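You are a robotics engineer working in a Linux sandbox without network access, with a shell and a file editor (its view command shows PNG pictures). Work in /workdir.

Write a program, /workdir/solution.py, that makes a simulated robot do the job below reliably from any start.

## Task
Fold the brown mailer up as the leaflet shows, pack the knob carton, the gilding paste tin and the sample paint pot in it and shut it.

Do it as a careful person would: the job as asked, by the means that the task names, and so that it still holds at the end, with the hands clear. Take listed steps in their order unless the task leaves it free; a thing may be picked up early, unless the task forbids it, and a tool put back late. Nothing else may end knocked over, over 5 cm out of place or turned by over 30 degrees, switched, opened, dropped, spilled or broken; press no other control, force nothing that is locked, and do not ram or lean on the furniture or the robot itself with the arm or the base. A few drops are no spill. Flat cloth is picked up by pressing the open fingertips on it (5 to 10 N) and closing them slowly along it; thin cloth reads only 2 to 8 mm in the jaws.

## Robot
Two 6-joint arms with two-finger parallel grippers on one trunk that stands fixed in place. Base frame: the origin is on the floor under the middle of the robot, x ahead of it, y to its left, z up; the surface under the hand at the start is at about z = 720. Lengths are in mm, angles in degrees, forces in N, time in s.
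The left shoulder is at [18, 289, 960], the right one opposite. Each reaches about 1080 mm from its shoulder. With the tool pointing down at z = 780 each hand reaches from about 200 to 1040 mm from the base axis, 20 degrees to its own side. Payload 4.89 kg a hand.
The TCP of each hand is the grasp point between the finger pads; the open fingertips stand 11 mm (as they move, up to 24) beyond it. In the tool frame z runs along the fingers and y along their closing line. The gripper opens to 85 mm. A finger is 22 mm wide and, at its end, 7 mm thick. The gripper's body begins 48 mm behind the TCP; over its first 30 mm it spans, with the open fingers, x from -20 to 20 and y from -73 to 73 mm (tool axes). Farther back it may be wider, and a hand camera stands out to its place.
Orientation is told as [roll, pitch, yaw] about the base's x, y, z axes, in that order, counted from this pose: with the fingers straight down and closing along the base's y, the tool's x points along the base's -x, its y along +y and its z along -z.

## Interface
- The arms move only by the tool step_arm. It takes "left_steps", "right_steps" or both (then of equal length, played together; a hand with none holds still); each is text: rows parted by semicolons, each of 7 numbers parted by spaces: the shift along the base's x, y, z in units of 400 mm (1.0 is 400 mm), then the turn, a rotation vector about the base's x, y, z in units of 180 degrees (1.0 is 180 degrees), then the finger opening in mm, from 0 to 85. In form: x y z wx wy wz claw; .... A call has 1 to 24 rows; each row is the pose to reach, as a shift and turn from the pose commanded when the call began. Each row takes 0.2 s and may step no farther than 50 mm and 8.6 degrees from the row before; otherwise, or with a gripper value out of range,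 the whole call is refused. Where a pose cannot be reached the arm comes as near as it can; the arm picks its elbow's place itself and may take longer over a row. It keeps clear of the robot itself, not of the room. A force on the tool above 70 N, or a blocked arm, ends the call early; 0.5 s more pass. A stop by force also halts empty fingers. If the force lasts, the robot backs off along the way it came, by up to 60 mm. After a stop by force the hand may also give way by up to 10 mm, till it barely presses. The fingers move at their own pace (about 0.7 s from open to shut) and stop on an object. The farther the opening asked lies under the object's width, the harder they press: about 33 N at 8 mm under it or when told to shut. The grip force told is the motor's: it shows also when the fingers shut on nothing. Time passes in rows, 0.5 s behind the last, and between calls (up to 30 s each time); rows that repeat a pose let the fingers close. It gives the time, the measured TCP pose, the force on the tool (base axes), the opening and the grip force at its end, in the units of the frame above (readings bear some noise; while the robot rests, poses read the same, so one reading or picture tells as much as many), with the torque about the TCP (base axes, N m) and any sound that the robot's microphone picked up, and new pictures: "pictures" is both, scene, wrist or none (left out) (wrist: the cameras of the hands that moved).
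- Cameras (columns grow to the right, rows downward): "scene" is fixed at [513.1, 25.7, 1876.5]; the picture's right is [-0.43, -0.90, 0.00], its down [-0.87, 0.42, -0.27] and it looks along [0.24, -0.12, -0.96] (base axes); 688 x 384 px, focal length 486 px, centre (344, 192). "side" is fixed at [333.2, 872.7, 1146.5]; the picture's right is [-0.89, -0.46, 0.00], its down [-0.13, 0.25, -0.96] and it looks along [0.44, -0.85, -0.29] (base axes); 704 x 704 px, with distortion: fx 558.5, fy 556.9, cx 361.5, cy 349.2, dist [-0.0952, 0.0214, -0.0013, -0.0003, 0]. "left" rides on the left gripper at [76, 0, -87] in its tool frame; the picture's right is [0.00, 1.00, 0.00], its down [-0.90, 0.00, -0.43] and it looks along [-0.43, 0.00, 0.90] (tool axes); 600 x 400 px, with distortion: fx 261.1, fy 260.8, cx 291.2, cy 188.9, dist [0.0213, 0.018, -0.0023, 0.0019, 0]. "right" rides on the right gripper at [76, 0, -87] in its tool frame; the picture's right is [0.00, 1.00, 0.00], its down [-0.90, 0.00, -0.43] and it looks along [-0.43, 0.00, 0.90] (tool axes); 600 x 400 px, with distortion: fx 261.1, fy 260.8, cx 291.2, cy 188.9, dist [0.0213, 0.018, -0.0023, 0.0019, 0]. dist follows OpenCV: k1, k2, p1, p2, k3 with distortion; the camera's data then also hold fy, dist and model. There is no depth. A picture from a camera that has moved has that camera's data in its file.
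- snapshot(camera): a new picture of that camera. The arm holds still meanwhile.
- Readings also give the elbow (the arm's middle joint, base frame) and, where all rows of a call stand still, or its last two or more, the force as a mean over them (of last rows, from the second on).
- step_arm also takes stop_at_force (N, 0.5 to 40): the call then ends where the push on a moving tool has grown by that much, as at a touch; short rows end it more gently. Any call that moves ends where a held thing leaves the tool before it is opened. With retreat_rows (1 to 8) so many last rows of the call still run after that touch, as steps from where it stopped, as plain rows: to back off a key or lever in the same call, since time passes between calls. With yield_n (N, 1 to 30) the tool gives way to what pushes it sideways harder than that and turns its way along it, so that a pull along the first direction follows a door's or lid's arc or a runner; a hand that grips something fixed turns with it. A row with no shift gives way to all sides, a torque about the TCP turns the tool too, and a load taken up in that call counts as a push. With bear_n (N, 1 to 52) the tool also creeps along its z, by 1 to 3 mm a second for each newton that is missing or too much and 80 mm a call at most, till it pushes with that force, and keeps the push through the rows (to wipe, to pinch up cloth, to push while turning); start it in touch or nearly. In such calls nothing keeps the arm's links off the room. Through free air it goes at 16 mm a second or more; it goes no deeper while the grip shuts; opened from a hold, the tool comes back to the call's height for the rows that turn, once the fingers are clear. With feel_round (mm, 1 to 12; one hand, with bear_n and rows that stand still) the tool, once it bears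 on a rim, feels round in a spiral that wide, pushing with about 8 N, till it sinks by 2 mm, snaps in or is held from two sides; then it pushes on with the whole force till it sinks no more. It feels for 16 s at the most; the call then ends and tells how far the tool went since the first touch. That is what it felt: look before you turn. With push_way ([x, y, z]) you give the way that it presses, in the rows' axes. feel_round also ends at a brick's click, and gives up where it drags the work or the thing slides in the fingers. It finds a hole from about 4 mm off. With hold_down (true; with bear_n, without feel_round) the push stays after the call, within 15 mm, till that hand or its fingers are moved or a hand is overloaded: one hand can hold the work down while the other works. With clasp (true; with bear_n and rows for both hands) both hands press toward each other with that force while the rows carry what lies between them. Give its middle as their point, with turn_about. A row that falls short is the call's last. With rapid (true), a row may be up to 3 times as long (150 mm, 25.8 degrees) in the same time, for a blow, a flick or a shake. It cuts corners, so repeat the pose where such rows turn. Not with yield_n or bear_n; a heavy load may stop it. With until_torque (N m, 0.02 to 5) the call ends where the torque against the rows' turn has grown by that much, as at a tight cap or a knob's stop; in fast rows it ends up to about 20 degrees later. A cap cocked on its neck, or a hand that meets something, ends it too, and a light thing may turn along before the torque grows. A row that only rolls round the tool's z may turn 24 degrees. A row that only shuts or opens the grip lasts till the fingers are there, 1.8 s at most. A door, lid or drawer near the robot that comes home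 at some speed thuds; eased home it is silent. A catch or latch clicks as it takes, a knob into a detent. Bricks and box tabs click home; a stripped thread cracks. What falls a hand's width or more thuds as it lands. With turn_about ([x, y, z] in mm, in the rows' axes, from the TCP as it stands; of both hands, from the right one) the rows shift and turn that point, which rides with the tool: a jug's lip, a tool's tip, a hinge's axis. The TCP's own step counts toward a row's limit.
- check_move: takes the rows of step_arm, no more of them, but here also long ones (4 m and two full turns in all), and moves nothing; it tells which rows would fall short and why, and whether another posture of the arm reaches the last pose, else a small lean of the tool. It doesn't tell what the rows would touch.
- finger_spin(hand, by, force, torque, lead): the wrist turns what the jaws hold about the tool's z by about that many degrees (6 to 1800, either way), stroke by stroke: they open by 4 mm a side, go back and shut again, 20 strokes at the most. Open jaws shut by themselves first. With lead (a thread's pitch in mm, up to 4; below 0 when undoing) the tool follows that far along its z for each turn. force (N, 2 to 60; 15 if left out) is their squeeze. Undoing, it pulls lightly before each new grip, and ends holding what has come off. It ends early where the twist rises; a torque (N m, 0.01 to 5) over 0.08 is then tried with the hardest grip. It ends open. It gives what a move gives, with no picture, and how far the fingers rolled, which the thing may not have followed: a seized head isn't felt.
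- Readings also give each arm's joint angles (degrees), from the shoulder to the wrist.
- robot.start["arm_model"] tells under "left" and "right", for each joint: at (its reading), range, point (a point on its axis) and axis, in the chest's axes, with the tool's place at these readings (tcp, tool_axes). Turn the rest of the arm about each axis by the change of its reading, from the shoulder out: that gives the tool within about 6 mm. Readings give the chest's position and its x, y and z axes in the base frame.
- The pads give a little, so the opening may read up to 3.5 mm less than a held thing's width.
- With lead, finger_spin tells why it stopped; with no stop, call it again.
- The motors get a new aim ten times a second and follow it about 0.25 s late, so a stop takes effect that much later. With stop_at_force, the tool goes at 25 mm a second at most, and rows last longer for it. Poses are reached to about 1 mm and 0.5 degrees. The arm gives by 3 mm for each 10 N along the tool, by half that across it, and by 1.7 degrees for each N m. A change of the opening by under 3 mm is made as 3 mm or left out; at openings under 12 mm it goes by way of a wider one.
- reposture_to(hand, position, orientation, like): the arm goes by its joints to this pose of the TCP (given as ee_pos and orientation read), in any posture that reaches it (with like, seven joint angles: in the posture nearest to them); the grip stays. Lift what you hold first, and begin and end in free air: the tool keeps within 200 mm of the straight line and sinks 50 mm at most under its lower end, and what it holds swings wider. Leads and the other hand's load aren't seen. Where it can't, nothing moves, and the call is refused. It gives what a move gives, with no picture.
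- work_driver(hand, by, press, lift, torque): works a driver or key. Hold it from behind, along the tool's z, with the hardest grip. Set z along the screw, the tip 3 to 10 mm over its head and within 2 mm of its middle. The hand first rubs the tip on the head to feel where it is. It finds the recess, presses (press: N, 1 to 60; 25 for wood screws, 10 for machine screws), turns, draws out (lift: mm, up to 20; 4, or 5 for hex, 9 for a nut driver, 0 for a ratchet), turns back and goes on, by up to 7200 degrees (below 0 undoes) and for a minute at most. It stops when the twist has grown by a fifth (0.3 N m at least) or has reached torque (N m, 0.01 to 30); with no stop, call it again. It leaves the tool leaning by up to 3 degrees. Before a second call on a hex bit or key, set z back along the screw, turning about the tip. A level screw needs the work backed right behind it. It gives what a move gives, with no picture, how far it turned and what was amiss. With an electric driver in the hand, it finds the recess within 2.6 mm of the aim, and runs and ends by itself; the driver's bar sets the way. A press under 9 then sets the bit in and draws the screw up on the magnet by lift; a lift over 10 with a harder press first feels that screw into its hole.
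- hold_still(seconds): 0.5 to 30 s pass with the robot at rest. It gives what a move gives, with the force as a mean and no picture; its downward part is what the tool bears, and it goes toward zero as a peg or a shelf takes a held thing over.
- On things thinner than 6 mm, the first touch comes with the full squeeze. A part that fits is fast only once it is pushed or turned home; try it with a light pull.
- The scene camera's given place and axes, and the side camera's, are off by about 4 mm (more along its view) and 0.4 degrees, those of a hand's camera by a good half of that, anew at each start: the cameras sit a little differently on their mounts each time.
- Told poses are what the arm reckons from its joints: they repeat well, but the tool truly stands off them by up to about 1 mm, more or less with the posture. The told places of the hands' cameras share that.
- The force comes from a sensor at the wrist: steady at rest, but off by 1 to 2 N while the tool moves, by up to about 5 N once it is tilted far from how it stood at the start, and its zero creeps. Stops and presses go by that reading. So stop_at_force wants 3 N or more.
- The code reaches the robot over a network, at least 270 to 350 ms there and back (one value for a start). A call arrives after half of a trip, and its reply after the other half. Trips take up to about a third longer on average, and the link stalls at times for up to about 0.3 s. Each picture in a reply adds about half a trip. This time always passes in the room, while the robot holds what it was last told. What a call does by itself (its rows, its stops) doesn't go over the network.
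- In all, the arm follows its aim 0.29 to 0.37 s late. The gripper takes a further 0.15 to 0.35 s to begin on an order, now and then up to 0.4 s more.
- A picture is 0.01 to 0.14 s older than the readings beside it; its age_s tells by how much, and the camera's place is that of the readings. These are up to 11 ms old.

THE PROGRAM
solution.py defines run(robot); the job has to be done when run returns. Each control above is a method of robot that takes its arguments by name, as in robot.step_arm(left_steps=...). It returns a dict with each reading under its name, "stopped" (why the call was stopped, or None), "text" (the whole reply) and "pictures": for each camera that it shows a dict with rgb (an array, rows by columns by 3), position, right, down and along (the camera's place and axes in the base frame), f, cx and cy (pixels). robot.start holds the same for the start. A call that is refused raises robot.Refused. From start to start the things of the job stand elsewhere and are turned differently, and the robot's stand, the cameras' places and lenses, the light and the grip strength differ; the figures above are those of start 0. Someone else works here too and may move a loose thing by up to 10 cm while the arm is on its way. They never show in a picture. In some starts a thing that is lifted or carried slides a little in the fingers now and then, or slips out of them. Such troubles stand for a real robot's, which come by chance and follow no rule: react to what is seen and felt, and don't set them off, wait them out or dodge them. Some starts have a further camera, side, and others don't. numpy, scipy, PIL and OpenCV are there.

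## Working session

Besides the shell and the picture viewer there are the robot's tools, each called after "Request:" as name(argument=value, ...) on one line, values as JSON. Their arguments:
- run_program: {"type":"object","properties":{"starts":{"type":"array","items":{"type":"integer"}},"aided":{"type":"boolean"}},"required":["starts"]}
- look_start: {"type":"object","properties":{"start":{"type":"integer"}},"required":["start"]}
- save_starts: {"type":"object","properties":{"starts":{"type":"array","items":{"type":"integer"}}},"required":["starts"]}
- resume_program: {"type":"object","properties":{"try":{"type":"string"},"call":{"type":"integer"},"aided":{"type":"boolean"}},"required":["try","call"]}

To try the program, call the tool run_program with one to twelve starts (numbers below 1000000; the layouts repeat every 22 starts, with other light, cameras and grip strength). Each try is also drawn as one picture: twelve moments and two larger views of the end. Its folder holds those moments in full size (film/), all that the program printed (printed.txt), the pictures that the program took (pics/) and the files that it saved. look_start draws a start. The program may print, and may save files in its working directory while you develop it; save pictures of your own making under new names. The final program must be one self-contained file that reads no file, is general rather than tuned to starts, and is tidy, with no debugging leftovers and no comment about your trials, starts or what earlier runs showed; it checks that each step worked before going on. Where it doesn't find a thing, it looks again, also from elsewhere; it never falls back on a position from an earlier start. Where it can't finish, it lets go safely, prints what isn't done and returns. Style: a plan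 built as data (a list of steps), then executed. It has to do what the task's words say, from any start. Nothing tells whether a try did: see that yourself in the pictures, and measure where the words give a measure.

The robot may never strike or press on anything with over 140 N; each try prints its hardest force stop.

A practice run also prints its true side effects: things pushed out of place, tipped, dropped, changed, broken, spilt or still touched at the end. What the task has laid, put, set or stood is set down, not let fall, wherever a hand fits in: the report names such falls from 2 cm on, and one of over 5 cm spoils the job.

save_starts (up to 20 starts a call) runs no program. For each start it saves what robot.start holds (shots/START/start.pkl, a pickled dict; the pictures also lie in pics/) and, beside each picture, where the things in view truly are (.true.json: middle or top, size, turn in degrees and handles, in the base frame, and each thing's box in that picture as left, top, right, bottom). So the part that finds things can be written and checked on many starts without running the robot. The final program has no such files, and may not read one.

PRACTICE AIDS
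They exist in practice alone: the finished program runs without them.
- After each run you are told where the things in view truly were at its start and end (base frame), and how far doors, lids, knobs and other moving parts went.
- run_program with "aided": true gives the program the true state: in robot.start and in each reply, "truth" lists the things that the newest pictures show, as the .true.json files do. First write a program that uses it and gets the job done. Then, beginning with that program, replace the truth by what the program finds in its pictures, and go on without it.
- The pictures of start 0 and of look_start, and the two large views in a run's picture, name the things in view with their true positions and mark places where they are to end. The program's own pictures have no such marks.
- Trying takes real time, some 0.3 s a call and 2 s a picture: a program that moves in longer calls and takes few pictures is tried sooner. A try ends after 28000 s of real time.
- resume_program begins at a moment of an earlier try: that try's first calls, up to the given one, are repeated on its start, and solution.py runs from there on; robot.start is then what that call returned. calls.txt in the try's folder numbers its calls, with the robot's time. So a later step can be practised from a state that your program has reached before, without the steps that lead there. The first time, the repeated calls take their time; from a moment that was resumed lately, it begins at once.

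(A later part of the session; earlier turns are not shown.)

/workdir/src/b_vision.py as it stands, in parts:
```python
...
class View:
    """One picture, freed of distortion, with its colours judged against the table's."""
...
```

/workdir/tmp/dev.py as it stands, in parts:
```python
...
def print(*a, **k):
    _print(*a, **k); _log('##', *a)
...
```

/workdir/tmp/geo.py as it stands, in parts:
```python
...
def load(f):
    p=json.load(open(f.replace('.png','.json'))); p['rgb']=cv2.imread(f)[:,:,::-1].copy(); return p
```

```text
truly, parts that move: brown mailer left lid wing turns from 90 (shut) to 0 (open) degrees: 0 at the start, 0 to 0.3 on the way, 0.3 at the end; brown mailer left front ear turns from 90 (shut) to 0 (open) degrees: -0 at the start, -0 to 163.8 on the way, 84.6 at the end; brown mailer left back ear turns from 90 (shut) to 0 (open) degrees: 0 at the start, -1.3 to 162.2 on the way, 83.8 at the end; brown mailer lid turns from 90 (shut) to 0 (open) degrees: -0 at the start, -0 to 1.1 on the way, 0.8 at the end; brown mailer tuck flap turns from 90 (shut) to 0 (open) degrees: -0 at the start, -0 to -0 on the way, 0 at the end; brown mailer back wall turns from 90 (shut) to 0 (open) degrees: -0 at the start, -0 to 64.5 on the way, 58.2 at the end; brown mailer left wall top turns from 90 (shut) to 0 (open) degrees: 0 at the start, 0 to 1.4 on the way, 1.3 at the end; brown mailer left inner wall turns from 90 (shut) to 0 (open) degrees: 0 at the start, 0 to 0 on the way, 0 at the end
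lay the blank square
fold the front wall up
start the back wall's crease
fold the back wall up
fold the right ears in
fold the left ears in
raise the right flap
  check failed: not folded far enough: right outer wall
raise the right flap
  check failed: not folded far enough: right outer wall
raise the right flap
  check failed: not folded far enough: right outer wall
raise the right flap
  check failed: not folded far enough: right outer wall
Giving up (4 tries did not do it). Not done: raise the right flap; raise the left flap; roll the left wall in; roll the right wall in; pack the knob carton; pack the gilding paste tin; pack the sample paint pot; fold the lid's wings and tuck; shut the lid.
sim 425 real 534 calls 165

start 106: the program ran to its end; ended at 393 s after 147 calls; force stops 0; side effects: none; picture: runs/057_start106/film.png
truly, at the start (base frame, mm): brown mailer middle [720.0, -116.0, 721.0], turned -105.0 degrees; knob carton middle [666.0, -515.0, 743.0], turned -108.0 degrees; brown mailer inside top [724.0, -117.0, 723.0], turned -105.0 degrees; gilding paste tin middle [747.0, -541.0, 739.0], turned -108.0 degrees; sample paint pot middle [827.0, -567.0, 745.0], turned -108.0 degrees; brown mailer left front ear middle [669.0, 17.0, 721.0], turned to -0.0 degrees (shut 90.0, open 0.0); brown mailer front wall middle [638.0, -94.0, 721.0], turned to 0.0 degrees (shut 90.0, open 0.0); brown mailer left outer wall middle [752.0, 2.0, 721.0], turned to -0.0 degrees (shut 90.0, open 0.0); brown mailer left wall top middle [761.0, 34.0, 721.0], turned to 0.0 degrees (shut 90.0, open 0.0); brown mailer right front ear middle [609.0, -205.0, 721.0], turned to -0.0 degrees (shut 90.0, open 0.0); brown mailer left inner wall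 middle [769.0, 64.0, 721.0], turned to 0.0 degrees (shut 90.0, open 0.0); brown mailer right outer wall middle [688.0, -234.0, 721.0], turned to -0.0 degrees (shut 90.0, open 0.0); brown mailer left back ear middle [832.0, -27.0, 721.0], turned to 0.0 degrees (shut 90.0, open 0.0); brown mailer back wall middle [803.0, -138.0, 721.0], turned to -0.0 degrees (shut 90.0, open 0.0); order board middle [747.0, -541.0, 724.0], turned -108.0 degrees; brown mailer right inner wall middle [672.0, -296.0, 721.0], turned to 0.0 degrees (shut 90.0, open 0.0)
truly, at the end (base frame, mm): brown mailer middle [538.0, 4.0, 721.0], turned -88.0 degrees; knob carton middle [666.0, -515.0, 743.0], turned -108.0 degrees; brown mailer inside top [542.0, 5.0, 723.0], turned -88.0 degrees; gilding paste tin middle [747.0, -541.0, 739.0], turned -108.0 degrees; sample paint pot middle [827.0, -567.0, 745.0], turned -108.0 degrees; brown mailer right inner wall middle [545.0, -170.0, 748.0], turned to 53.2 degrees (shut 90.0, open 0.0); brown mailer left inner wall middle [531.0, 191.0, 722.0], turned to 0.0 degrees (shut 90.0, open 0.0); brown mailer right wall top middle [544.0, -150.0, 725.0], turned to -1.5 degrees (shut 90.0, open 0.0); brown mailer right lid wing middle [658.0, -95.0, 818.0], turned to 1.4 degrees (shut 90.0, open 0.0); brown mailer right front ear middle [496.0, -89.0, 757.0], turned to 85.3 degrees (shut 90.0, open 0.0); brown mailer left lid wing middle [651.0, 112.0, 818.0], turned to 0.4 degrees (shut 90.0, open 0.0); brown mailer left front ear middle [489.0, 95.0, 757.0], turned to 85.6 degrees (shut 90.0, open 0.0); brown mailer left wall top middle [533.0, 159.0, 722.0], turned to 1.3 degrees (shut 90.0, open 0.0); brown mailer right outer wall middle [543.0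, -118.0, 723.0], turned to 3.0 degrees (shut 90.0, open 0.0); brown mailer right back ear middle [592.0, -86.0, 758.0], turned to 84.0 degrees (shut 90.0, open 0.0); brown mailer left back ear middle [585.0, 99.0, 758.0], turned to 83.6 degrees (shut 90.0, open 0.0)
truly, parts that move: brown mailer left front ear turns from 90 (shut) to 0 (open) degrees: -0 at the start, -0 to 165.6 on the way, 85.6 at the end; brown mailer front wall turns from 90 (shut) to 0 (open) degrees: 0 at the start, 0 to 131.6 on the way, 64.8 at the end; brown mailer left outer wall turns from 90 (shut) to 0 (open) degrees: -0 at the start, -0.1 to 1.9 on the way, 0 at the end; brown mailer left wall top turns from 90 (shut) to 0 (open) degrees: 0 at the start, 0 to 1.4 on the way, 1.3 at the end; brown mailer right front ear turns from 90 (shut) to 0 (open) degrees: -0 at the start, -0 to 165.2 on the way, 85.3 at the end; brown mailer left inner wall turns from 90 (shut) to 0 (open) degrees: 0 at the start, 0 to 0 on the way, 0 at the end; brown mailer right outer wall turns from 90 (shut) to 0 (open) degrees: -0 at the start, -0 to 5.7 on the way, 3 at the end; brown mailer left back ear turns from 90 (shut) to 0 (open) degrees: 0 at the start, -1.4 to 161 on the way, 83.6 at the end
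lay the blank square
fold the front wall up
start the back wall's crease
fold the back wall up
fold the right ears in
fold the left ears in
raise the right flap
  check failed: not folded far enough: right outer wall
raise the right flap
  check failed: not folded far enough: right outer wall
raise the right flap
  check failed: not folded far enough: right outer wall
raise the right flap
  check failed: not folded far enough: right outer wall
Giving up (4 tries did not do it). Not done: raise the right flap; raise the left flap; roll the left wall in; roll the right wall in; pack the knob carton; pack the gilding paste tin; pack the sample paint pot; fold the lid's wings and tuck; shut the lid.
sim 393 real 536 calls 147

start 107: the program ran to its end; ended at 377 s after 148 calls; force stops 0; side effects: none; picture: runs/057_start107/film.png
truly, at the start (base frame, mm): brown mailer middle [726.0, -104.0, 721.0], turned -112.0 degrees; knob carton middle [662.0, -494.0, 743.0], turned -62.0 degrees; brown mailer inside top [730.0, -105.0, 723.0], turned -112.0 degrees; gilding paste tin middle [737.0, -454.0, 739.0], turned -62.0 degrees; sample paint pot middle [813.0, -414.0, 745.0], turned -62.0 degrees; brown mailer right inner wall middle [656.0, -277.0, 721.0], turned to 0.0 degrees (shut 90.0, open 0.0); brown mailer front wall middle [647.0, -72.0, 721.0], turned to 0.0 degrees (shut 90.0, open 0.0); brown mailer left front ear middle [691.0, 34.0, 721.0], turned to -0.0 degrees (shut 90.0, open 0.0); brown mailer right wall top middle [668.0, -247.0, 721.0], turned to 0.0 degrees (shut 90.0, open 0.0); order board middle [737.0, -454.0, 724.0], turned -62.0 degrees; brown mailer right front ear middle [605.0, -179.0, 721.0], turned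 to -0.0 degrees (shut 90.0, open 0.0); brown mailer right outer wall middle [680.0, -217.0, 721.0], turned to -0.0 degrees (shut 90.0, open 0.0); brown mailer left outer wall middle [772.0, 10.0, 721.0], turned to -0.0 degrees (shut 90.0, open 0.0); brown mailer left wall top middle [784.0, 40.0, 721.0], turned to 0.0 degrees (shut 90.0, open 0.0); brown mailer left inner wall middle [795.0, 70.0, 721.0], turned to 0.0 degrees (shut 90.0, open 0.0); brown mailer right back ear middle [761.0, -242.0, 721.0], turned to 0.0 degrees (shut 90.0, open 0.0)
truly, at the end (base frame, mm): brown mailer middle [547.0, 7.0, 721.0], turned -89.0 degrees; knob carton middle [662.0, -494.0, 743.0], turned -62.0 degrees; brown mailer inside top [551.0, 7.0, 723.0], turned -89.0 degrees; gilding paste tin middle [737.0, -454.0, 739.0], turned -62.0 degrees; sample paint pot middle [813.0, -414.0, 745.0], turned -62.0 degrees; brown mailer right inner wall middle [551.0, -168.0, 748.0], turned to 53.2 degrees (shut 90.0, open 0.0); brown mailer left inner wall middle [543.0, 193.0, 722.0], turned to 0.0 degrees (shut 90.0, open 0.0); brown mailer right wall top middle [550.0, -148.0, 725.0], turned to -1.5 degrees (shut 90.0, open 0.0); brown mailer left lid wing middle [661.0, 112.0, 819.0], turned to 0.3 degrees (shut 90.0, open 0.0); brown mailer right lid wing middle [664.0, -94.0, 819.0], turned to 1.4 degrees (shut 90.0, open 0.0); brown mailer left front ear middle [499.0, 98.0, 757.0], turned to 84.7 degrees (shut 90.0, open 0.0); brown mailer right front ear middle [503.0, -86.0, 757.0], turned to 85.1 degrees (shut 90.0, open 0.0); brown mailer left wall top middle [544.0, 161.0, 722.0], turned to 1.3 degrees (shut 90.0, open 0.0); brown mailer right outer wall middle [550.0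, -116.0, 723.0], turned to 3.0 degrees (shut 90.0, open 0.0); brown mailer left back ear middle [595.0, 100.0, 758.0], turned to 84.0 degrees (shut 90.0, open 0.0); brown mailer right back ear middle [599.0, -85.0, 758.0], turned to 84.0 degrees (shut 90.0, open 0.0)
truly, parts that move: brown mailer right inner wall turns from 90 (shut) to 0 (open) degrees: 0 at the start, 0 to 69 on the way, 53.2 at the end; brown mailer front wall turns from 90 (shut) to 0 (open) degrees: 0 at the start, 0 to 132.4 on the way, 64.3 at the end; brown mailer left front ear turns from 90 (shut) to 0 (open) degrees: -0 at the start, -0 to 164.4 on the way, 84.7 at the end; brown mailer right wall top turns from 90 (shut) to 0 (open) degrees: 0 at the start, -1.6 to 7.5 on the way, -1.5 at the end; brown mailer right front ear turns from 90 (shut) to 0 (open) degrees: -0 at the start, -0 to 165.4 on the way, 85.1 at the end; brown mailer right outer wall turns from 90 (shut) to 0 (open) degrees: -0 at the start, -0 to 5.6 on the way, 3 at the end; brown mailer left outer wall turns from 90 (shut) to 0 (open) degrees: -0 at the start, -0.1 to 1.3 on the way, 0 at the end; brown mailer left wall top turns from 90 (shut) to 0 (open) degrees: 0 at the start, 0 to 1.3 on the way, 1.3 at the end
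lay the blank square
fold the front wall up
start the back wall's crease
fold the back wall up
fold the right ears in
fold the left ears in
raise the right flap
  check failed: not folded far enough: right outer wall
raise the right flap
  check failed: not folded far enough: right outer wall
raise the right flap
  check failed: not folded far enough: right outer wall
raise the right flap
  check failed: not folded far enough: right outer wall
Giving up (4 tries did not do it). Not done: raise the right flap; raise the left flap; roll the left wall in; roll the right wall in; pack the knob carton; pack the gilding paste tin; pack the sample paint pot; fold the lid's wings and tuck; shut the lid.
sim 377 real 525 calls 148

start 108: the program ran to its end; ended at 418 s after 165 calls; force stops 0; side effects: none; picture: runs/057_start108/film.png
truly, at the start (base frame, mm): brown mailer middle [760.0, -118.0, 721.0], turned -158.0 degrees; knob carton middle [660.0, -438.0, 743.0], turned -113.0 degrees; brown mailer inside top [762.0, -122.0, 723.0], turned -158.0 degrees; gilding paste tin middle [738.0, -471.0, 739.0], turned -113.0 degrees; sample paint pot middle [816.0, -504.0, 745.0], turned -113.0 degrees; brown mailer right front ear middle [622.0, -83.0, 721.0], turned to -0.0 degrees (shut 90.0, open 0.0); brown mailer front wall middle [729.0, -39.0, 721.0], turned to 0.0 degrees (shut 90.0, open 0.0); brown mailer right wall top middle [616.0, -176.0, 721.0], turned to 0.0 degrees (shut 90.0, open 0.0); brown mailer right outer wall middle [646.0, -164.0, 721.0], turned to -0.0 degrees (shut 90.0, open 0.0); brown mailer right inner wall middle [587.0, -187.0, 721.0], turned to 0.0 degrees (shut 90.0, open 0.0); brown mailer right back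 ear middle [684.0, -239.0, 721.0], turned to 0.0 degrees (shut 90.0, open 0.0); brown mailer left front ear middle [836.0, 2.0, 721.0], turned to -0.0 degrees (shut 90.0, open 0.0); brown mailer back wall middle [792.0, -198.0, 721.0], turned to -0.0 degrees (shut 90.0, open 0.0); brown mailer left outer wall middle [874.0, -73.0, 721.0], turned to -0.0 degrees (shut 90.0, open 0.0); brown mailer right lid wing middle [727.0, -315.0, 721.0], turned to 0.0 degrees (shut 90.0, open 0.0); brown mailer left wall top middle [904.0, -61.0, 721.0], turned to 0.0 degrees (shut 90.0, open 0.0)
truly, at the end (base frame, mm): brown mailer middle [542.0, -1.0, 721.0], turned -89.0 degrees; knob carton middle [660.0, -438.0, 743.0], turned -113.0 degrees; brown mailer inside top [546.0, -1.0, 723.0], turned -89.0 degrees; gilding paste tin middle [738.0, -471.0, 739.0], turned -113.0 degrees; sample paint pot middle [816.0, -504.0, 745.0], turned -113.0 degrees; brown mailer right inner wall middle [546.0, -176.0, 747.0], turned to 52.8 degrees (shut 90.0, open 0.0); brown mailer left inner wall middle [537.0, 185.0, 722.0], turned to 0.0 degrees (shut 90.0, open 0.0); brown mailer right lid wing middle [659.0, -102.0, 819.0], turned to 1.4 degrees (shut 90.0, open 0.0); brown mailer left lid wing middle [654.0, 105.0, 819.0], turned to 0.3 degrees (shut 90.0, open 0.0); brown mailer right wall top middle [545.0, -156.0, 724.0], turned to -1.6 degrees (shut 90.0, open 0.0); brown mailer right front ear middle [498.0, -95.0, 757.0], turned to 84.6 degrees (shut 90.0, open 0.0); brown mailer left front ear middle [493.0, 90.0, 757.0], turned to 84.7 degrees (shut 90.0, open 0.0); brown mailer left wall top middle [538.0, 153.0, 722.0], turned to 1.2 degrees (shut 90.0, open 0.0);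 brown mailer right back ear middle [594.0, -93.0, 758.0], turned to 84.0 degrees (shut 90.0, open 0.0); brown mailer right outer wall middle [545.0, -124.0, 723.0], turned to 2.2 degrees (shut 90.0, open 0.0); brown mailer left back ear middle [589.0, 92.0, 758.0], turned to 84.3 degrees (shut 90.0, open 0.0)
truly, parts that move: brown mailer right front ear turns from 90 (shut) to 0 (open) degrees: -0 at the start, -0 to 164.6 on the way, 84.6 at the end; brown mailer front wall turns from 90 (shut) to 0 (open) degrees: 0 at the start, 0 to 132.4 on the way, 64.8 at the end; brown mailer right wall top turns from 90 (shut) to 0 (open) degrees: 0 at the start, -1.6 to 5.4 on the way, -1.6 at the end; brown mailer right outer wall turns from 90 (shut) to 0 (open) degrees: -0 at the start, -0 to 4.7 on the way, 2.2 at the end; brown mailer right inner wall turns from 90 (shut) to 0 (open) degrees: 0 at the start, 0 to 68.5 on the way, 52.8 at the end; brown mailer right back ear turns from 90 (shut) to 0 (open) degrees: 0 at the start, -0.5 to 162.7 on the way, 84 at the end; brown mailer left front ear turns from 90 (shut) to 0 (open) degrees: -0 at the start, -0 to 164.6 on the way, 84.7 at the end; brown mailer back wall turns from 90 (shut) to 0 (open) degrees: -0 at the start, -0 to 64.6 on the way, 58.6 at the end
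lay the blank square
fold the front wall up
start the back wall's crease
fold the back wall up
fold the right ears in
fold the left ears in
raise the right flap
  check failed: not folded far enough: right outer wall
raise the right flap
  check failed: not folded far enough: right outer wall
raise the right flap
  check failed: not folded far enough: right outer wall
raise the right flap
  check failed: not folded far enough: right outer wall
Giving up (4 tries did not do it). Not done: raise the right flap; raise the left flap; roll the left wall in; roll the right wall in; pack the knob carton; pack the gilding paste tin; pack the sample paint pot; fold the lid's wings and tuck; shut the lid.
sim 418 real 523 calls 165

start 109: the program ran to its end; ended at 400 s after 148 calls; force stops 0; side effects: none; picture: runs/057_start109/film.png
truly, at the start (base frame, mm): brown mailer middle [765.0, -80.0, 721.0], turned -143.0 degrees; knob carton middle [721.0, -390.0, 743.0], turned -144.0 degrees; brown mailer inside top [768.0, -83.0, 723.0], turned -143.0 degrees; gilding paste tin middle [771.0, -459.0, 739.0], turned -144.0 degrees; sample paint pot middle [821.0, -528.0, 745.0], turned -144.0 degrees; brown mailer right front ear middle [623.0, -81.0, 721.0], turned to -0.0 degrees (shut 90.0, open 0.0); brown mailer front wall middle [715.0, -12.0, 721.0], turned to 0.0 degrees (shut 90.0, open 0.0); brown mailer right outer wall middle [667.0, -153.0, 721.0], turned to -0.0 degrees (shut 90.0, open 0.0); brown mailer right wall top middle [641.0, -172.0, 721.0], turned to 0.0 degrees (shut 90.0, open 0.0); brown mailer right inner wall middle [615.0, -191.0, 721.0], turned to 0.0 degrees (shut 90.0, open 0.0); brown mailer left front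 ear middle [808.0, 56.0, 721.0], turned to -0.0 degrees (shut 90.0, open 0.0); order board middle [771.0, -459.0, 724.0], turned -144.0 degrees
truly, at the end (base frame, mm): brown mailer middle [547.0, -10.0, 721.0], turned -87.0 degrees; knob carton middle [721.0, -390.0, 743.0], turned -144.0 degrees; brown mailer inside top [551.0, -10.0, 723.0], turned -87.0 degrees; gilding paste tin middle [771.0, -459.0, 739.0], turned -144.0 degrees; sample paint pot middle [821.0, -528.0, 745.0], turned -144.0 degrees; brown mailer right inner wall middle [555.0, -184.0, 749.0], turned to 53.2 degrees (shut 90.0, open 0.0); brown mailer left inner wall middle [538.0, 176.0, 722.0], turned to -0.0 degrees (shut 90.0, open 0.0); brown mailer left lid wing middle [652.0, 98.0, 822.0], turned to 0.3 degrees (shut 90.0, open 0.0); brown mailer right lid wing middle [662.0, -108.0, 822.0], turned to 1.4 degrees (shut 90.0, open 0.0); brown mailer right wall top middle [554.0, -165.0, 725.0], turned to -1.5 degrees (shut 90.0, open 0.0); brown mailer left front ear middle [497.0, 80.0, 757.0], turned to 84.2 degrees (shut 90.0, open 0.0); brown mailer left wall top middle [539.0, 145.0, 722.0], turned to 1.3 degrees (shut 90.0, open 0.0); brown mailer right front ear middle [506.0, -104.0, 757.0], turned to 85.0 degrees (shut 90.0, open 0.0); brown mailer left back ear middle [590.0, 84.0, 758.0], turned to 84.6 degrees (shut 90.0, open 0.0); brown mailer right outer wall middle [552.0, -132.0, 723.0], turned to 3.7 degrees (shut 90.0, open 0.0); brown mailer left outer wall middle [541.0, 112.0, 722.0], turned to 0.0 degrees (shut 90.0, open 0.0)
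truly, parts that move: brown mailer right front ear turns from 90 (shut) to 0 (open) degrees: -0 at the start, -0 to 165 on the way, 85 at the end; brown mailer front wall turns from 90 (shut) to 0 (open) degrees: 0 at the start, 0 to 133.4 on the way, 65.7 at the end; brown mailer right outer wall turns from 90 (shut) to 0 (open) degrees: -0 at the start, -0 to 6.3 on the way, 3.7 at the end; brown mailer right wall top turns from 90 (shut) to 0 (open) degrees: 0 at the start, -1.6 to 7.2 on the way, -1.5 at the end; brown mailer right inner wall turns from 90 (shut) to 0 (open) degrees: 0 at the start, 0 to 69 on the way, 53.2 at the end; brown mailer left front ear turns from 90 (shut) to 0 (open) degrees: -0 at the start, -0 to 162.3 on the way, 84.2 at the end; brown mailer back wall turns from 90 (shut) to 0 (open) degrees: -0 at the start, -0 to 67.8 on the way, 61.2 at the end; brown mailer right back ear turns from 90 (shut) to 0 (open) degrees: 0 at the start, -0.8 to 162.9 on the way, 84.2 at the end
lay the blank square
fold the front wall up
start the back wall's crease
fold the back wall up
fold the right ears in
fold the left ears in
raise the right flap
  check failed: not folded far enough: right outer wall
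raise the right flap
  check failed: not folded far enough: right outer wall
raise the right flap
  check failed: not folded far enough: right outer wall
raise the right flap
  check failed: not folded far enough: right outer wall
Giving up (4 tries did not do it). Not done: raise the right flap; raise the left flap; roll the left wall in; roll the right wall in; pack the knob carton; pack the gilding paste tin; pack the sample paint pot; fold the lid's wings and tuck; shut the lid.
sim 400 real 559 calls 148

start 110: the program ran to its end; ended at 393 s after 152 calls; force stops 0; side effects: none; picture: runs/057_start110/film.png
truly, at the start (base frame, mm): brown mailer middle [739.0, -103.0, 721.0], turned -107.0 degrees; knob carton middle [803.0, -414.0, 743.0], turned 97.0 degrees; brown mailer inside top [743.0, -104.0, 723.0], turned -107.0 degrees; gilding paste tin middle [719.0, -425.0, 739.0], turned 97.0 degrees; sample paint pot middle [635.0, -436.0, 745.0], turned 97.0 degrees; brown mailer front wall middle [658.0, -78.0, 721.0], turned to 0.0 degrees (shut 90.0, open 0.0); brown mailer left front ear middle [693.0, 32.0, 721.0], turned to -0.0 degrees (shut 90.0, open 0.0); brown mailer right front ear middle [624.0, -187.0, 721.0], turned to -0.0 degrees (shut 90.0, open 0.0); order board middle [719.0, -425.0, 724.0], turned 97.0 degrees; brown mailer left outer wall middle [776.0, 14.0, 721.0], turned to -0.0 degrees (shut 90.0, open 0.0); brown mailer left wall top middle [785.0, 45.0, 721.0], turned to 0.0 degrees (shut 90.0, open 0.0); brown mailer right outer wall middle [702.0, -220.0, 721.0], turned to -0.0 degrees (shut 90.0, open 0.0); brown mailer left inner wall middle [795.0, 75.0, 721.0], turned to 0.0 degrees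 (shut 90.0, open 0.0); brown mailer right wall top middle [692.0, -251.0, 721.0], turned to 0.0 degrees (shut 90.0, open 0.0); brown mailer back wall middle [821.0, -129.0, 721.0], turned to -0.0 degrees (shut 90.0, open 0.0); brown mailer right inner wall middle [683.0, -281.0, 721.0], turned to 0.0 degrees (shut 90.0, open 0.0)
truly, at the end (base frame, mm): brown mailer middle [522.0, 17.0, 721.0], turned -88.0 degrees; knob carton middle [803.0, -414.0, 743.0], turned 97.0 degrees; brown mailer inside top [526.0, 18.0, 723.0], turned -88.0 degrees; gilding paste tin middle [719.0, -425.0, 739.0], turned 97.0 degrees; sample paint pot middle [635.0, -436.0, 745.0], turned 97.0 degrees; brown mailer right inner wall middle [529.0, -158.0, 746.0], turned to 52.8 degrees (shut 90.0, open 0.0); brown mailer left inner wall middle [515.0, 204.0, 722.0], turned to 0.0 degrees (shut 90.0, open 0.0); brown mailer right lid wing middle [642.0, -82.0, 819.0], turned to 1.4 degrees (shut 90.0, open 0.0); brown mailer right wall top middle [528.0, -137.0, 723.0], turned to -1.6 degrees (shut 90.0, open 0.0); brown mailer right front ear middle [480.0, -76.0, 757.0], turned to 84.8 degrees (shut 90.0, open 0.0); brown mailer left lid wing middle [634.0, 125.0, 819.0], turned to 0.3 degrees (shut 90.0, open 0.0); brown mailer left front ear middle [473.0, 108.0, 757.0], turned to 83.8 degrees (shut 90.0, open 0.0); brown mailer left wall top middle [517.0, 172.0, 722.0], turned to 1.2 degrees (shut 90.0, open 0.0); brown mailer right back ear middle [576.0, -73.0, 758.0], turned to 83.9 degrees (shut 90.0, open 0.0); brown mailer right outer wall middle [527.0, -105.0, 722.0], turned to 1.4 degrees (shut 90.0, open 0.0); brown mailer left back ear middle [569.0, 111.0, 758.0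], turned to 84.5 degrees (shut 90.0, open 0.0)
truly, parts that move: brown mailer front wall turns from 90 (shut) to 0 (open) degrees: 0 at the start, 0 to 132.2 on the way, 65.2 at the end; brown mailer left front ear turns from 90 (shut) to 0 (open) degrees: -0 at the start, -0 to 162.6 on the way, 83.8 at the end; brown mailer right front ear turns from 90 (shut) to 0 (open) degrees: -0 at the start, -0 to 164.6 on the way, 84.8 at the end; brown mailer left outer wall turns from 90 (shut) to 0 (open) degrees: -0 at the start, -0.1 to 1.4 on the way, 0 at the end; brown mailer left wall top turns from 90 (shut) to 0 (open) degrees: 0 at the start, 0 to 1.7 on the way, 1.2 at the end; brown mailer right outer wall turns from 90 (shut) to 0 (open) degrees: -0 at the start, -0 to 3.7 on the way, 1.4 at the end; brown mailer left inner wall turns from 90 (shut) to 0 (open) degrees: 0 at the start, 0 to 0 on the way, 0 at the end; brown mailer right wall top turns from 90 (shut) to 0 (open) degrees: 0 at the start, -1.6 to 5 on the way, -1.6 at the end
lay the blank square
fold the front wall up
start the back wall's crease
fold the back wall up
fold the right ears in
fold the left ears in
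raise the right flap
  check failed: not folded far enough: right outer wall
raise the right flap
  check failed: not folded far enough: right outer wall
raise the right flap
  check failed: not folded far enough: right outer wall
raise the right flap
  check failed: not folded far enough: right outer wall
Giving up (4 tries did not do it). Not done: raise the right flap; raise the left flap; roll the left wall in; roll the right wall in; pack the knob carton; pack the gilding paste tin; pack the sample paint pot; fold the lid's wings and tuck; shut the lid.
sim 392 real 737 calls 152
```

```bash
cd /workdir; for d in 057_start102 053_start5; do awk '/STEP raise the right/{f=1} f' runs/$d/log.txt | sed -E 's/(lfe|lbe|rfe|rbe|fw|bw)=[0-9]* ?//g' | cut -c1-150 | sed -n 8,17p; done; cut -c1-170 runs/057_start101/log.txt | head -16; cut -c1-130 runs/057_start100/log.txt | sed -n 8,19p; sed -n 1,40p tmp/panel.py | grep -n "sph\|H\b" | head
```

```text
101 t252/324 r [225.8  -0.   24. ] F[15. -2.  0.] w0.0/16  | [ 0.1 -0.8] 0.1 
102 t258/334 r [201.2  -0.   71.4] F[ 9. -5. 10.] w0.0/16  | [ 0.1 -0.8] 0.1 rwt=6 riw=50
103 t260/337 r [209.7   0.5  85.3] F[-0. -1. -1.] w0.0/21  | [ 0.1 -0.8] 0.1 riw=22
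104 t262/340 r [244.6  -0.4  29.2] F[ 1. -2. -1.] w0.0/21  | [ 0.1 -0.8] 0.1 riw=22
105 t267/350 r [107.8  -0.7  67.1] F[ 2. -3. -1.] w0.0/21  | [ 0.1 -0.8] 0.1 row=5 riw=63
106 t271/358 r [248.    0.1 147.8] F[ 1. -2. -1.] w0.0/21  | [ 0.3 -0.8] 0.1 row=2 riw=48
107 t273/360 l [-30.6  -0.7 128.3] F[ 1.  1. -0.] w0.0/20  | [ 0.3 -0.9] -0.0 riw=48
108 t278/365 l [-260.3  -39.9  169.6] F[0. 1. 0.] w0.0/20 r [259.9 -40.3 170. ] F[-0.  0. -1.] w0.0/21  | [ 0.4 -0.6] 0.1 row=2 riw=48
109 t281/367 r [ -0.5 -19.9 249.7] F[-0. -0.  0.] w0.0/21  | [ 0.3 -0.8] -0.1 
110 snapshot right
102 t248/458 r [225.7   0.8  23.4] F[14. -1.  2.] w0.0/26  | [-0.  -0.1] -0.3 
103 t250/462 r [225.6   0.8  23.6] F[17. -1.  1.] w0.0/26  | [-0.  -0.1] -0.3 
104 t255/477 r [200.1   0.8  71.8] F[ 9. -0. 10.] w0.0/26  | [-0.  -0.1] -0.3 rwt=6 riw=52
105 t257/480 r [208.   -0.1  84.8] F[-0. -0. -0.] w0.0/28  | [-0.  -0.1] -0.3 riw=22
106 t259/484 r [244.9   0.5  28.9] F[-1. -2.  0.] w0.0/29  | [-0.  -0.1] -0.3 riw=22
107 t263/496 r [107.8   0.6  66.9] F[ 2. -2.  1.] w0.0/25  | [-0.  -0.1] -0.3 row=99 riw=23
108 t267/506 r [248.5   0.7 147.2] F[-1. -2.  0.] w0.0/28  | [-0.  -0.1] -0.3 row=48 riw=23
109 t269/509 l [-30.5  -1.  127. ] F[-0. -0. -0.] w0.0/29  | [-0.1 -0. ] -0.3 riw=23
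110 t274/516 l [-260.2  -40.   170.1] F[-0.  0. -0.] w0.0/29 r [260.1 -39.7 170.2] F[ 0. -0.  0.] w0.0/29  | [-0.1 -0. ] -0.3 row=48 riw=23
111 t277/520 r [ -0.1 -19.7 250.6] F[-0. -0. -0.] w0.0/29  | [-0.2  0.1] -0.1 riw=23
STEP lay the blank square after call 0
## lay the blank square
1 t3/2 l [-300.3  -40.8  230.1] F[0. 0. 0.] w0.0/25  | [110. 208.] -19.0 
2 t7/5 r [123.3 222.3 329.3] F[-0. -1. -1.] w0.0/25  | [110. 208.] -19.5 
3 snapshot right
4 snapshot scene
5 t10/9 r [203.4 132.1 359.5] F[-0.  0. -1.] w0.0/25  | [110. 208.] -19.5 
6 snapshot right
7 snapshot scene
8 t13/13 r [ 67.9 287.4 358.5] F[ 0. -0.  0.] w0.0/25  right hand out of reach, approached as far as the arm can: row 6 (row 6: joint 3 at its end (1 is at the shoulder);
9 t14/14 r [ 66.9 287.2 358.7] F[ 0. -1. -0.] w0.0/25  right hand out of reach, approached as far as the arm can: row 1 (row 1: joint 3 at its end (1 is at the shoulder);
10 snapshot right
11 snapshot scene
##   setback: the blank is not to be seen
12 t18/17 l [-299.9  -40.2  300.1] F[-0.  0. -0.] w0.0/25  | [110. 208.] -19.5 
13 t19/18 r [ 67.7 285.6 367.1] F[-0. -0. -0.] w0.0/25  right hand out of reach, approached as far as the arm can: row 2 (row 2: joint 3 at its end (1 is at the shoulder)
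   CLOTH [ 903.64436197 -297.46529673  721.5       ]
4 t11/17 r [303.5 355.4  78.1] F[0. 0. 1.] w0.0/31  | [136.7 132.1] -13.7 
5 t15/81 r [302.8 355.3  35.9] F[-0. -0.  2.] w0.0/31 row 17 (right): F changed by as much as was  | [136.7 132.1] -13.7 
6 t17/117 r [303.1 353.7  33.6] F[-1.  3. 14.] w0.0/31  | [136.7 132.1] -13.7 
7 t22/176 l [137.2 146.1  34.9] F[0. 0. 0.] w0.0/33  | [136.8 131.8] -13.3 
8 t23/202 l [136.  146.8  27.8] F[-1.  0.  1.] w0.0/33 row 5 (left): F changed by as much as was as | [136.8 131.8] -13.3 
9 t28/290 l [-66.2 -20.   27.2] F[10.  9. 28.] w0.0/31  | [-4.  13.4] -19.0 
10 t30/328 l [-70.8 -26.   83.9] F[ 0. -0.  0.] w0.0/33  | [-6.4 10.8] -18.8 
11 t34/357 r [332.  300.5 179.2] F[ 0.  0. -1.] w0.0/31  | [-6.4 10.8] -18.8 
12 t36/360 l [-299.2  -39.8  229.5] F[0. 0. 0.] w0.0/33  | [-6.5 10.7] -18.9 
13 t39/363 r [ -0.4  14.9 330.2] F[ 0.  1. -0.] w0.0/31  | [-6.4 10.8] -18.8 
14 snapshot right
35:def spheres(B,p,R,g):
36:    H=hand_pts(g); return np.c_[B.inv(p+H[:,:3]@R.T),H[:,3]],H
38:    S,H=spheres(B,p,R,g); r={n:(round(d,1),tuple(int(x) for x in H[i,:3])) for n,(d,i) in dist(S,A).items() if d<lim}
40:    if S[i,2]-S[i,3]<lim: r['table']=(round(S[i,2]-S[i,3],1),tuple(int(x) for x in H[i,:3]))
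```

```bash
cd /workdir && python3 - <<'E'
import sys,glob,json,pickle,numpy as np,cv2
G={}; exec(''.join(open(f).read() for f in sorted(glob.glob('/workdir/src/[a-p]_*.py'))),G); globals().update(G)
d='runs/057_start101/pics/'; fs=sorted(glob.glob(d+'*.png')); print([f[len(d):] for f in fs[:9]])
out=[]
for f in [d+'000_scene.png']+[f for f in fs if 'right' in f][1:3]:
    P=json.load(open(f[:-4]+'.json')); P['rgb']=cv2.imread(f)[...,::-1]; v=View(P,None if 'scene' in f else 0)
    a=cv2.resize(v.rgb[...,::-1].astype(np.uint8),(540,340)); b=cv2.resize(cv2.cvtColor(((v.card+1)*127).astype(np.uint8),8),(540,340)); out.append(np.vstack([a,b]))
cv2.imwrite('tmp/m.png',np.hstack(out))
E
```

```text
['000_left.png', '000_right.png', '000_scene.png', '000_side.png', '004_right.png', '005_scene.png', '007_right.png', '008_scene.png', '011_right.png']
```

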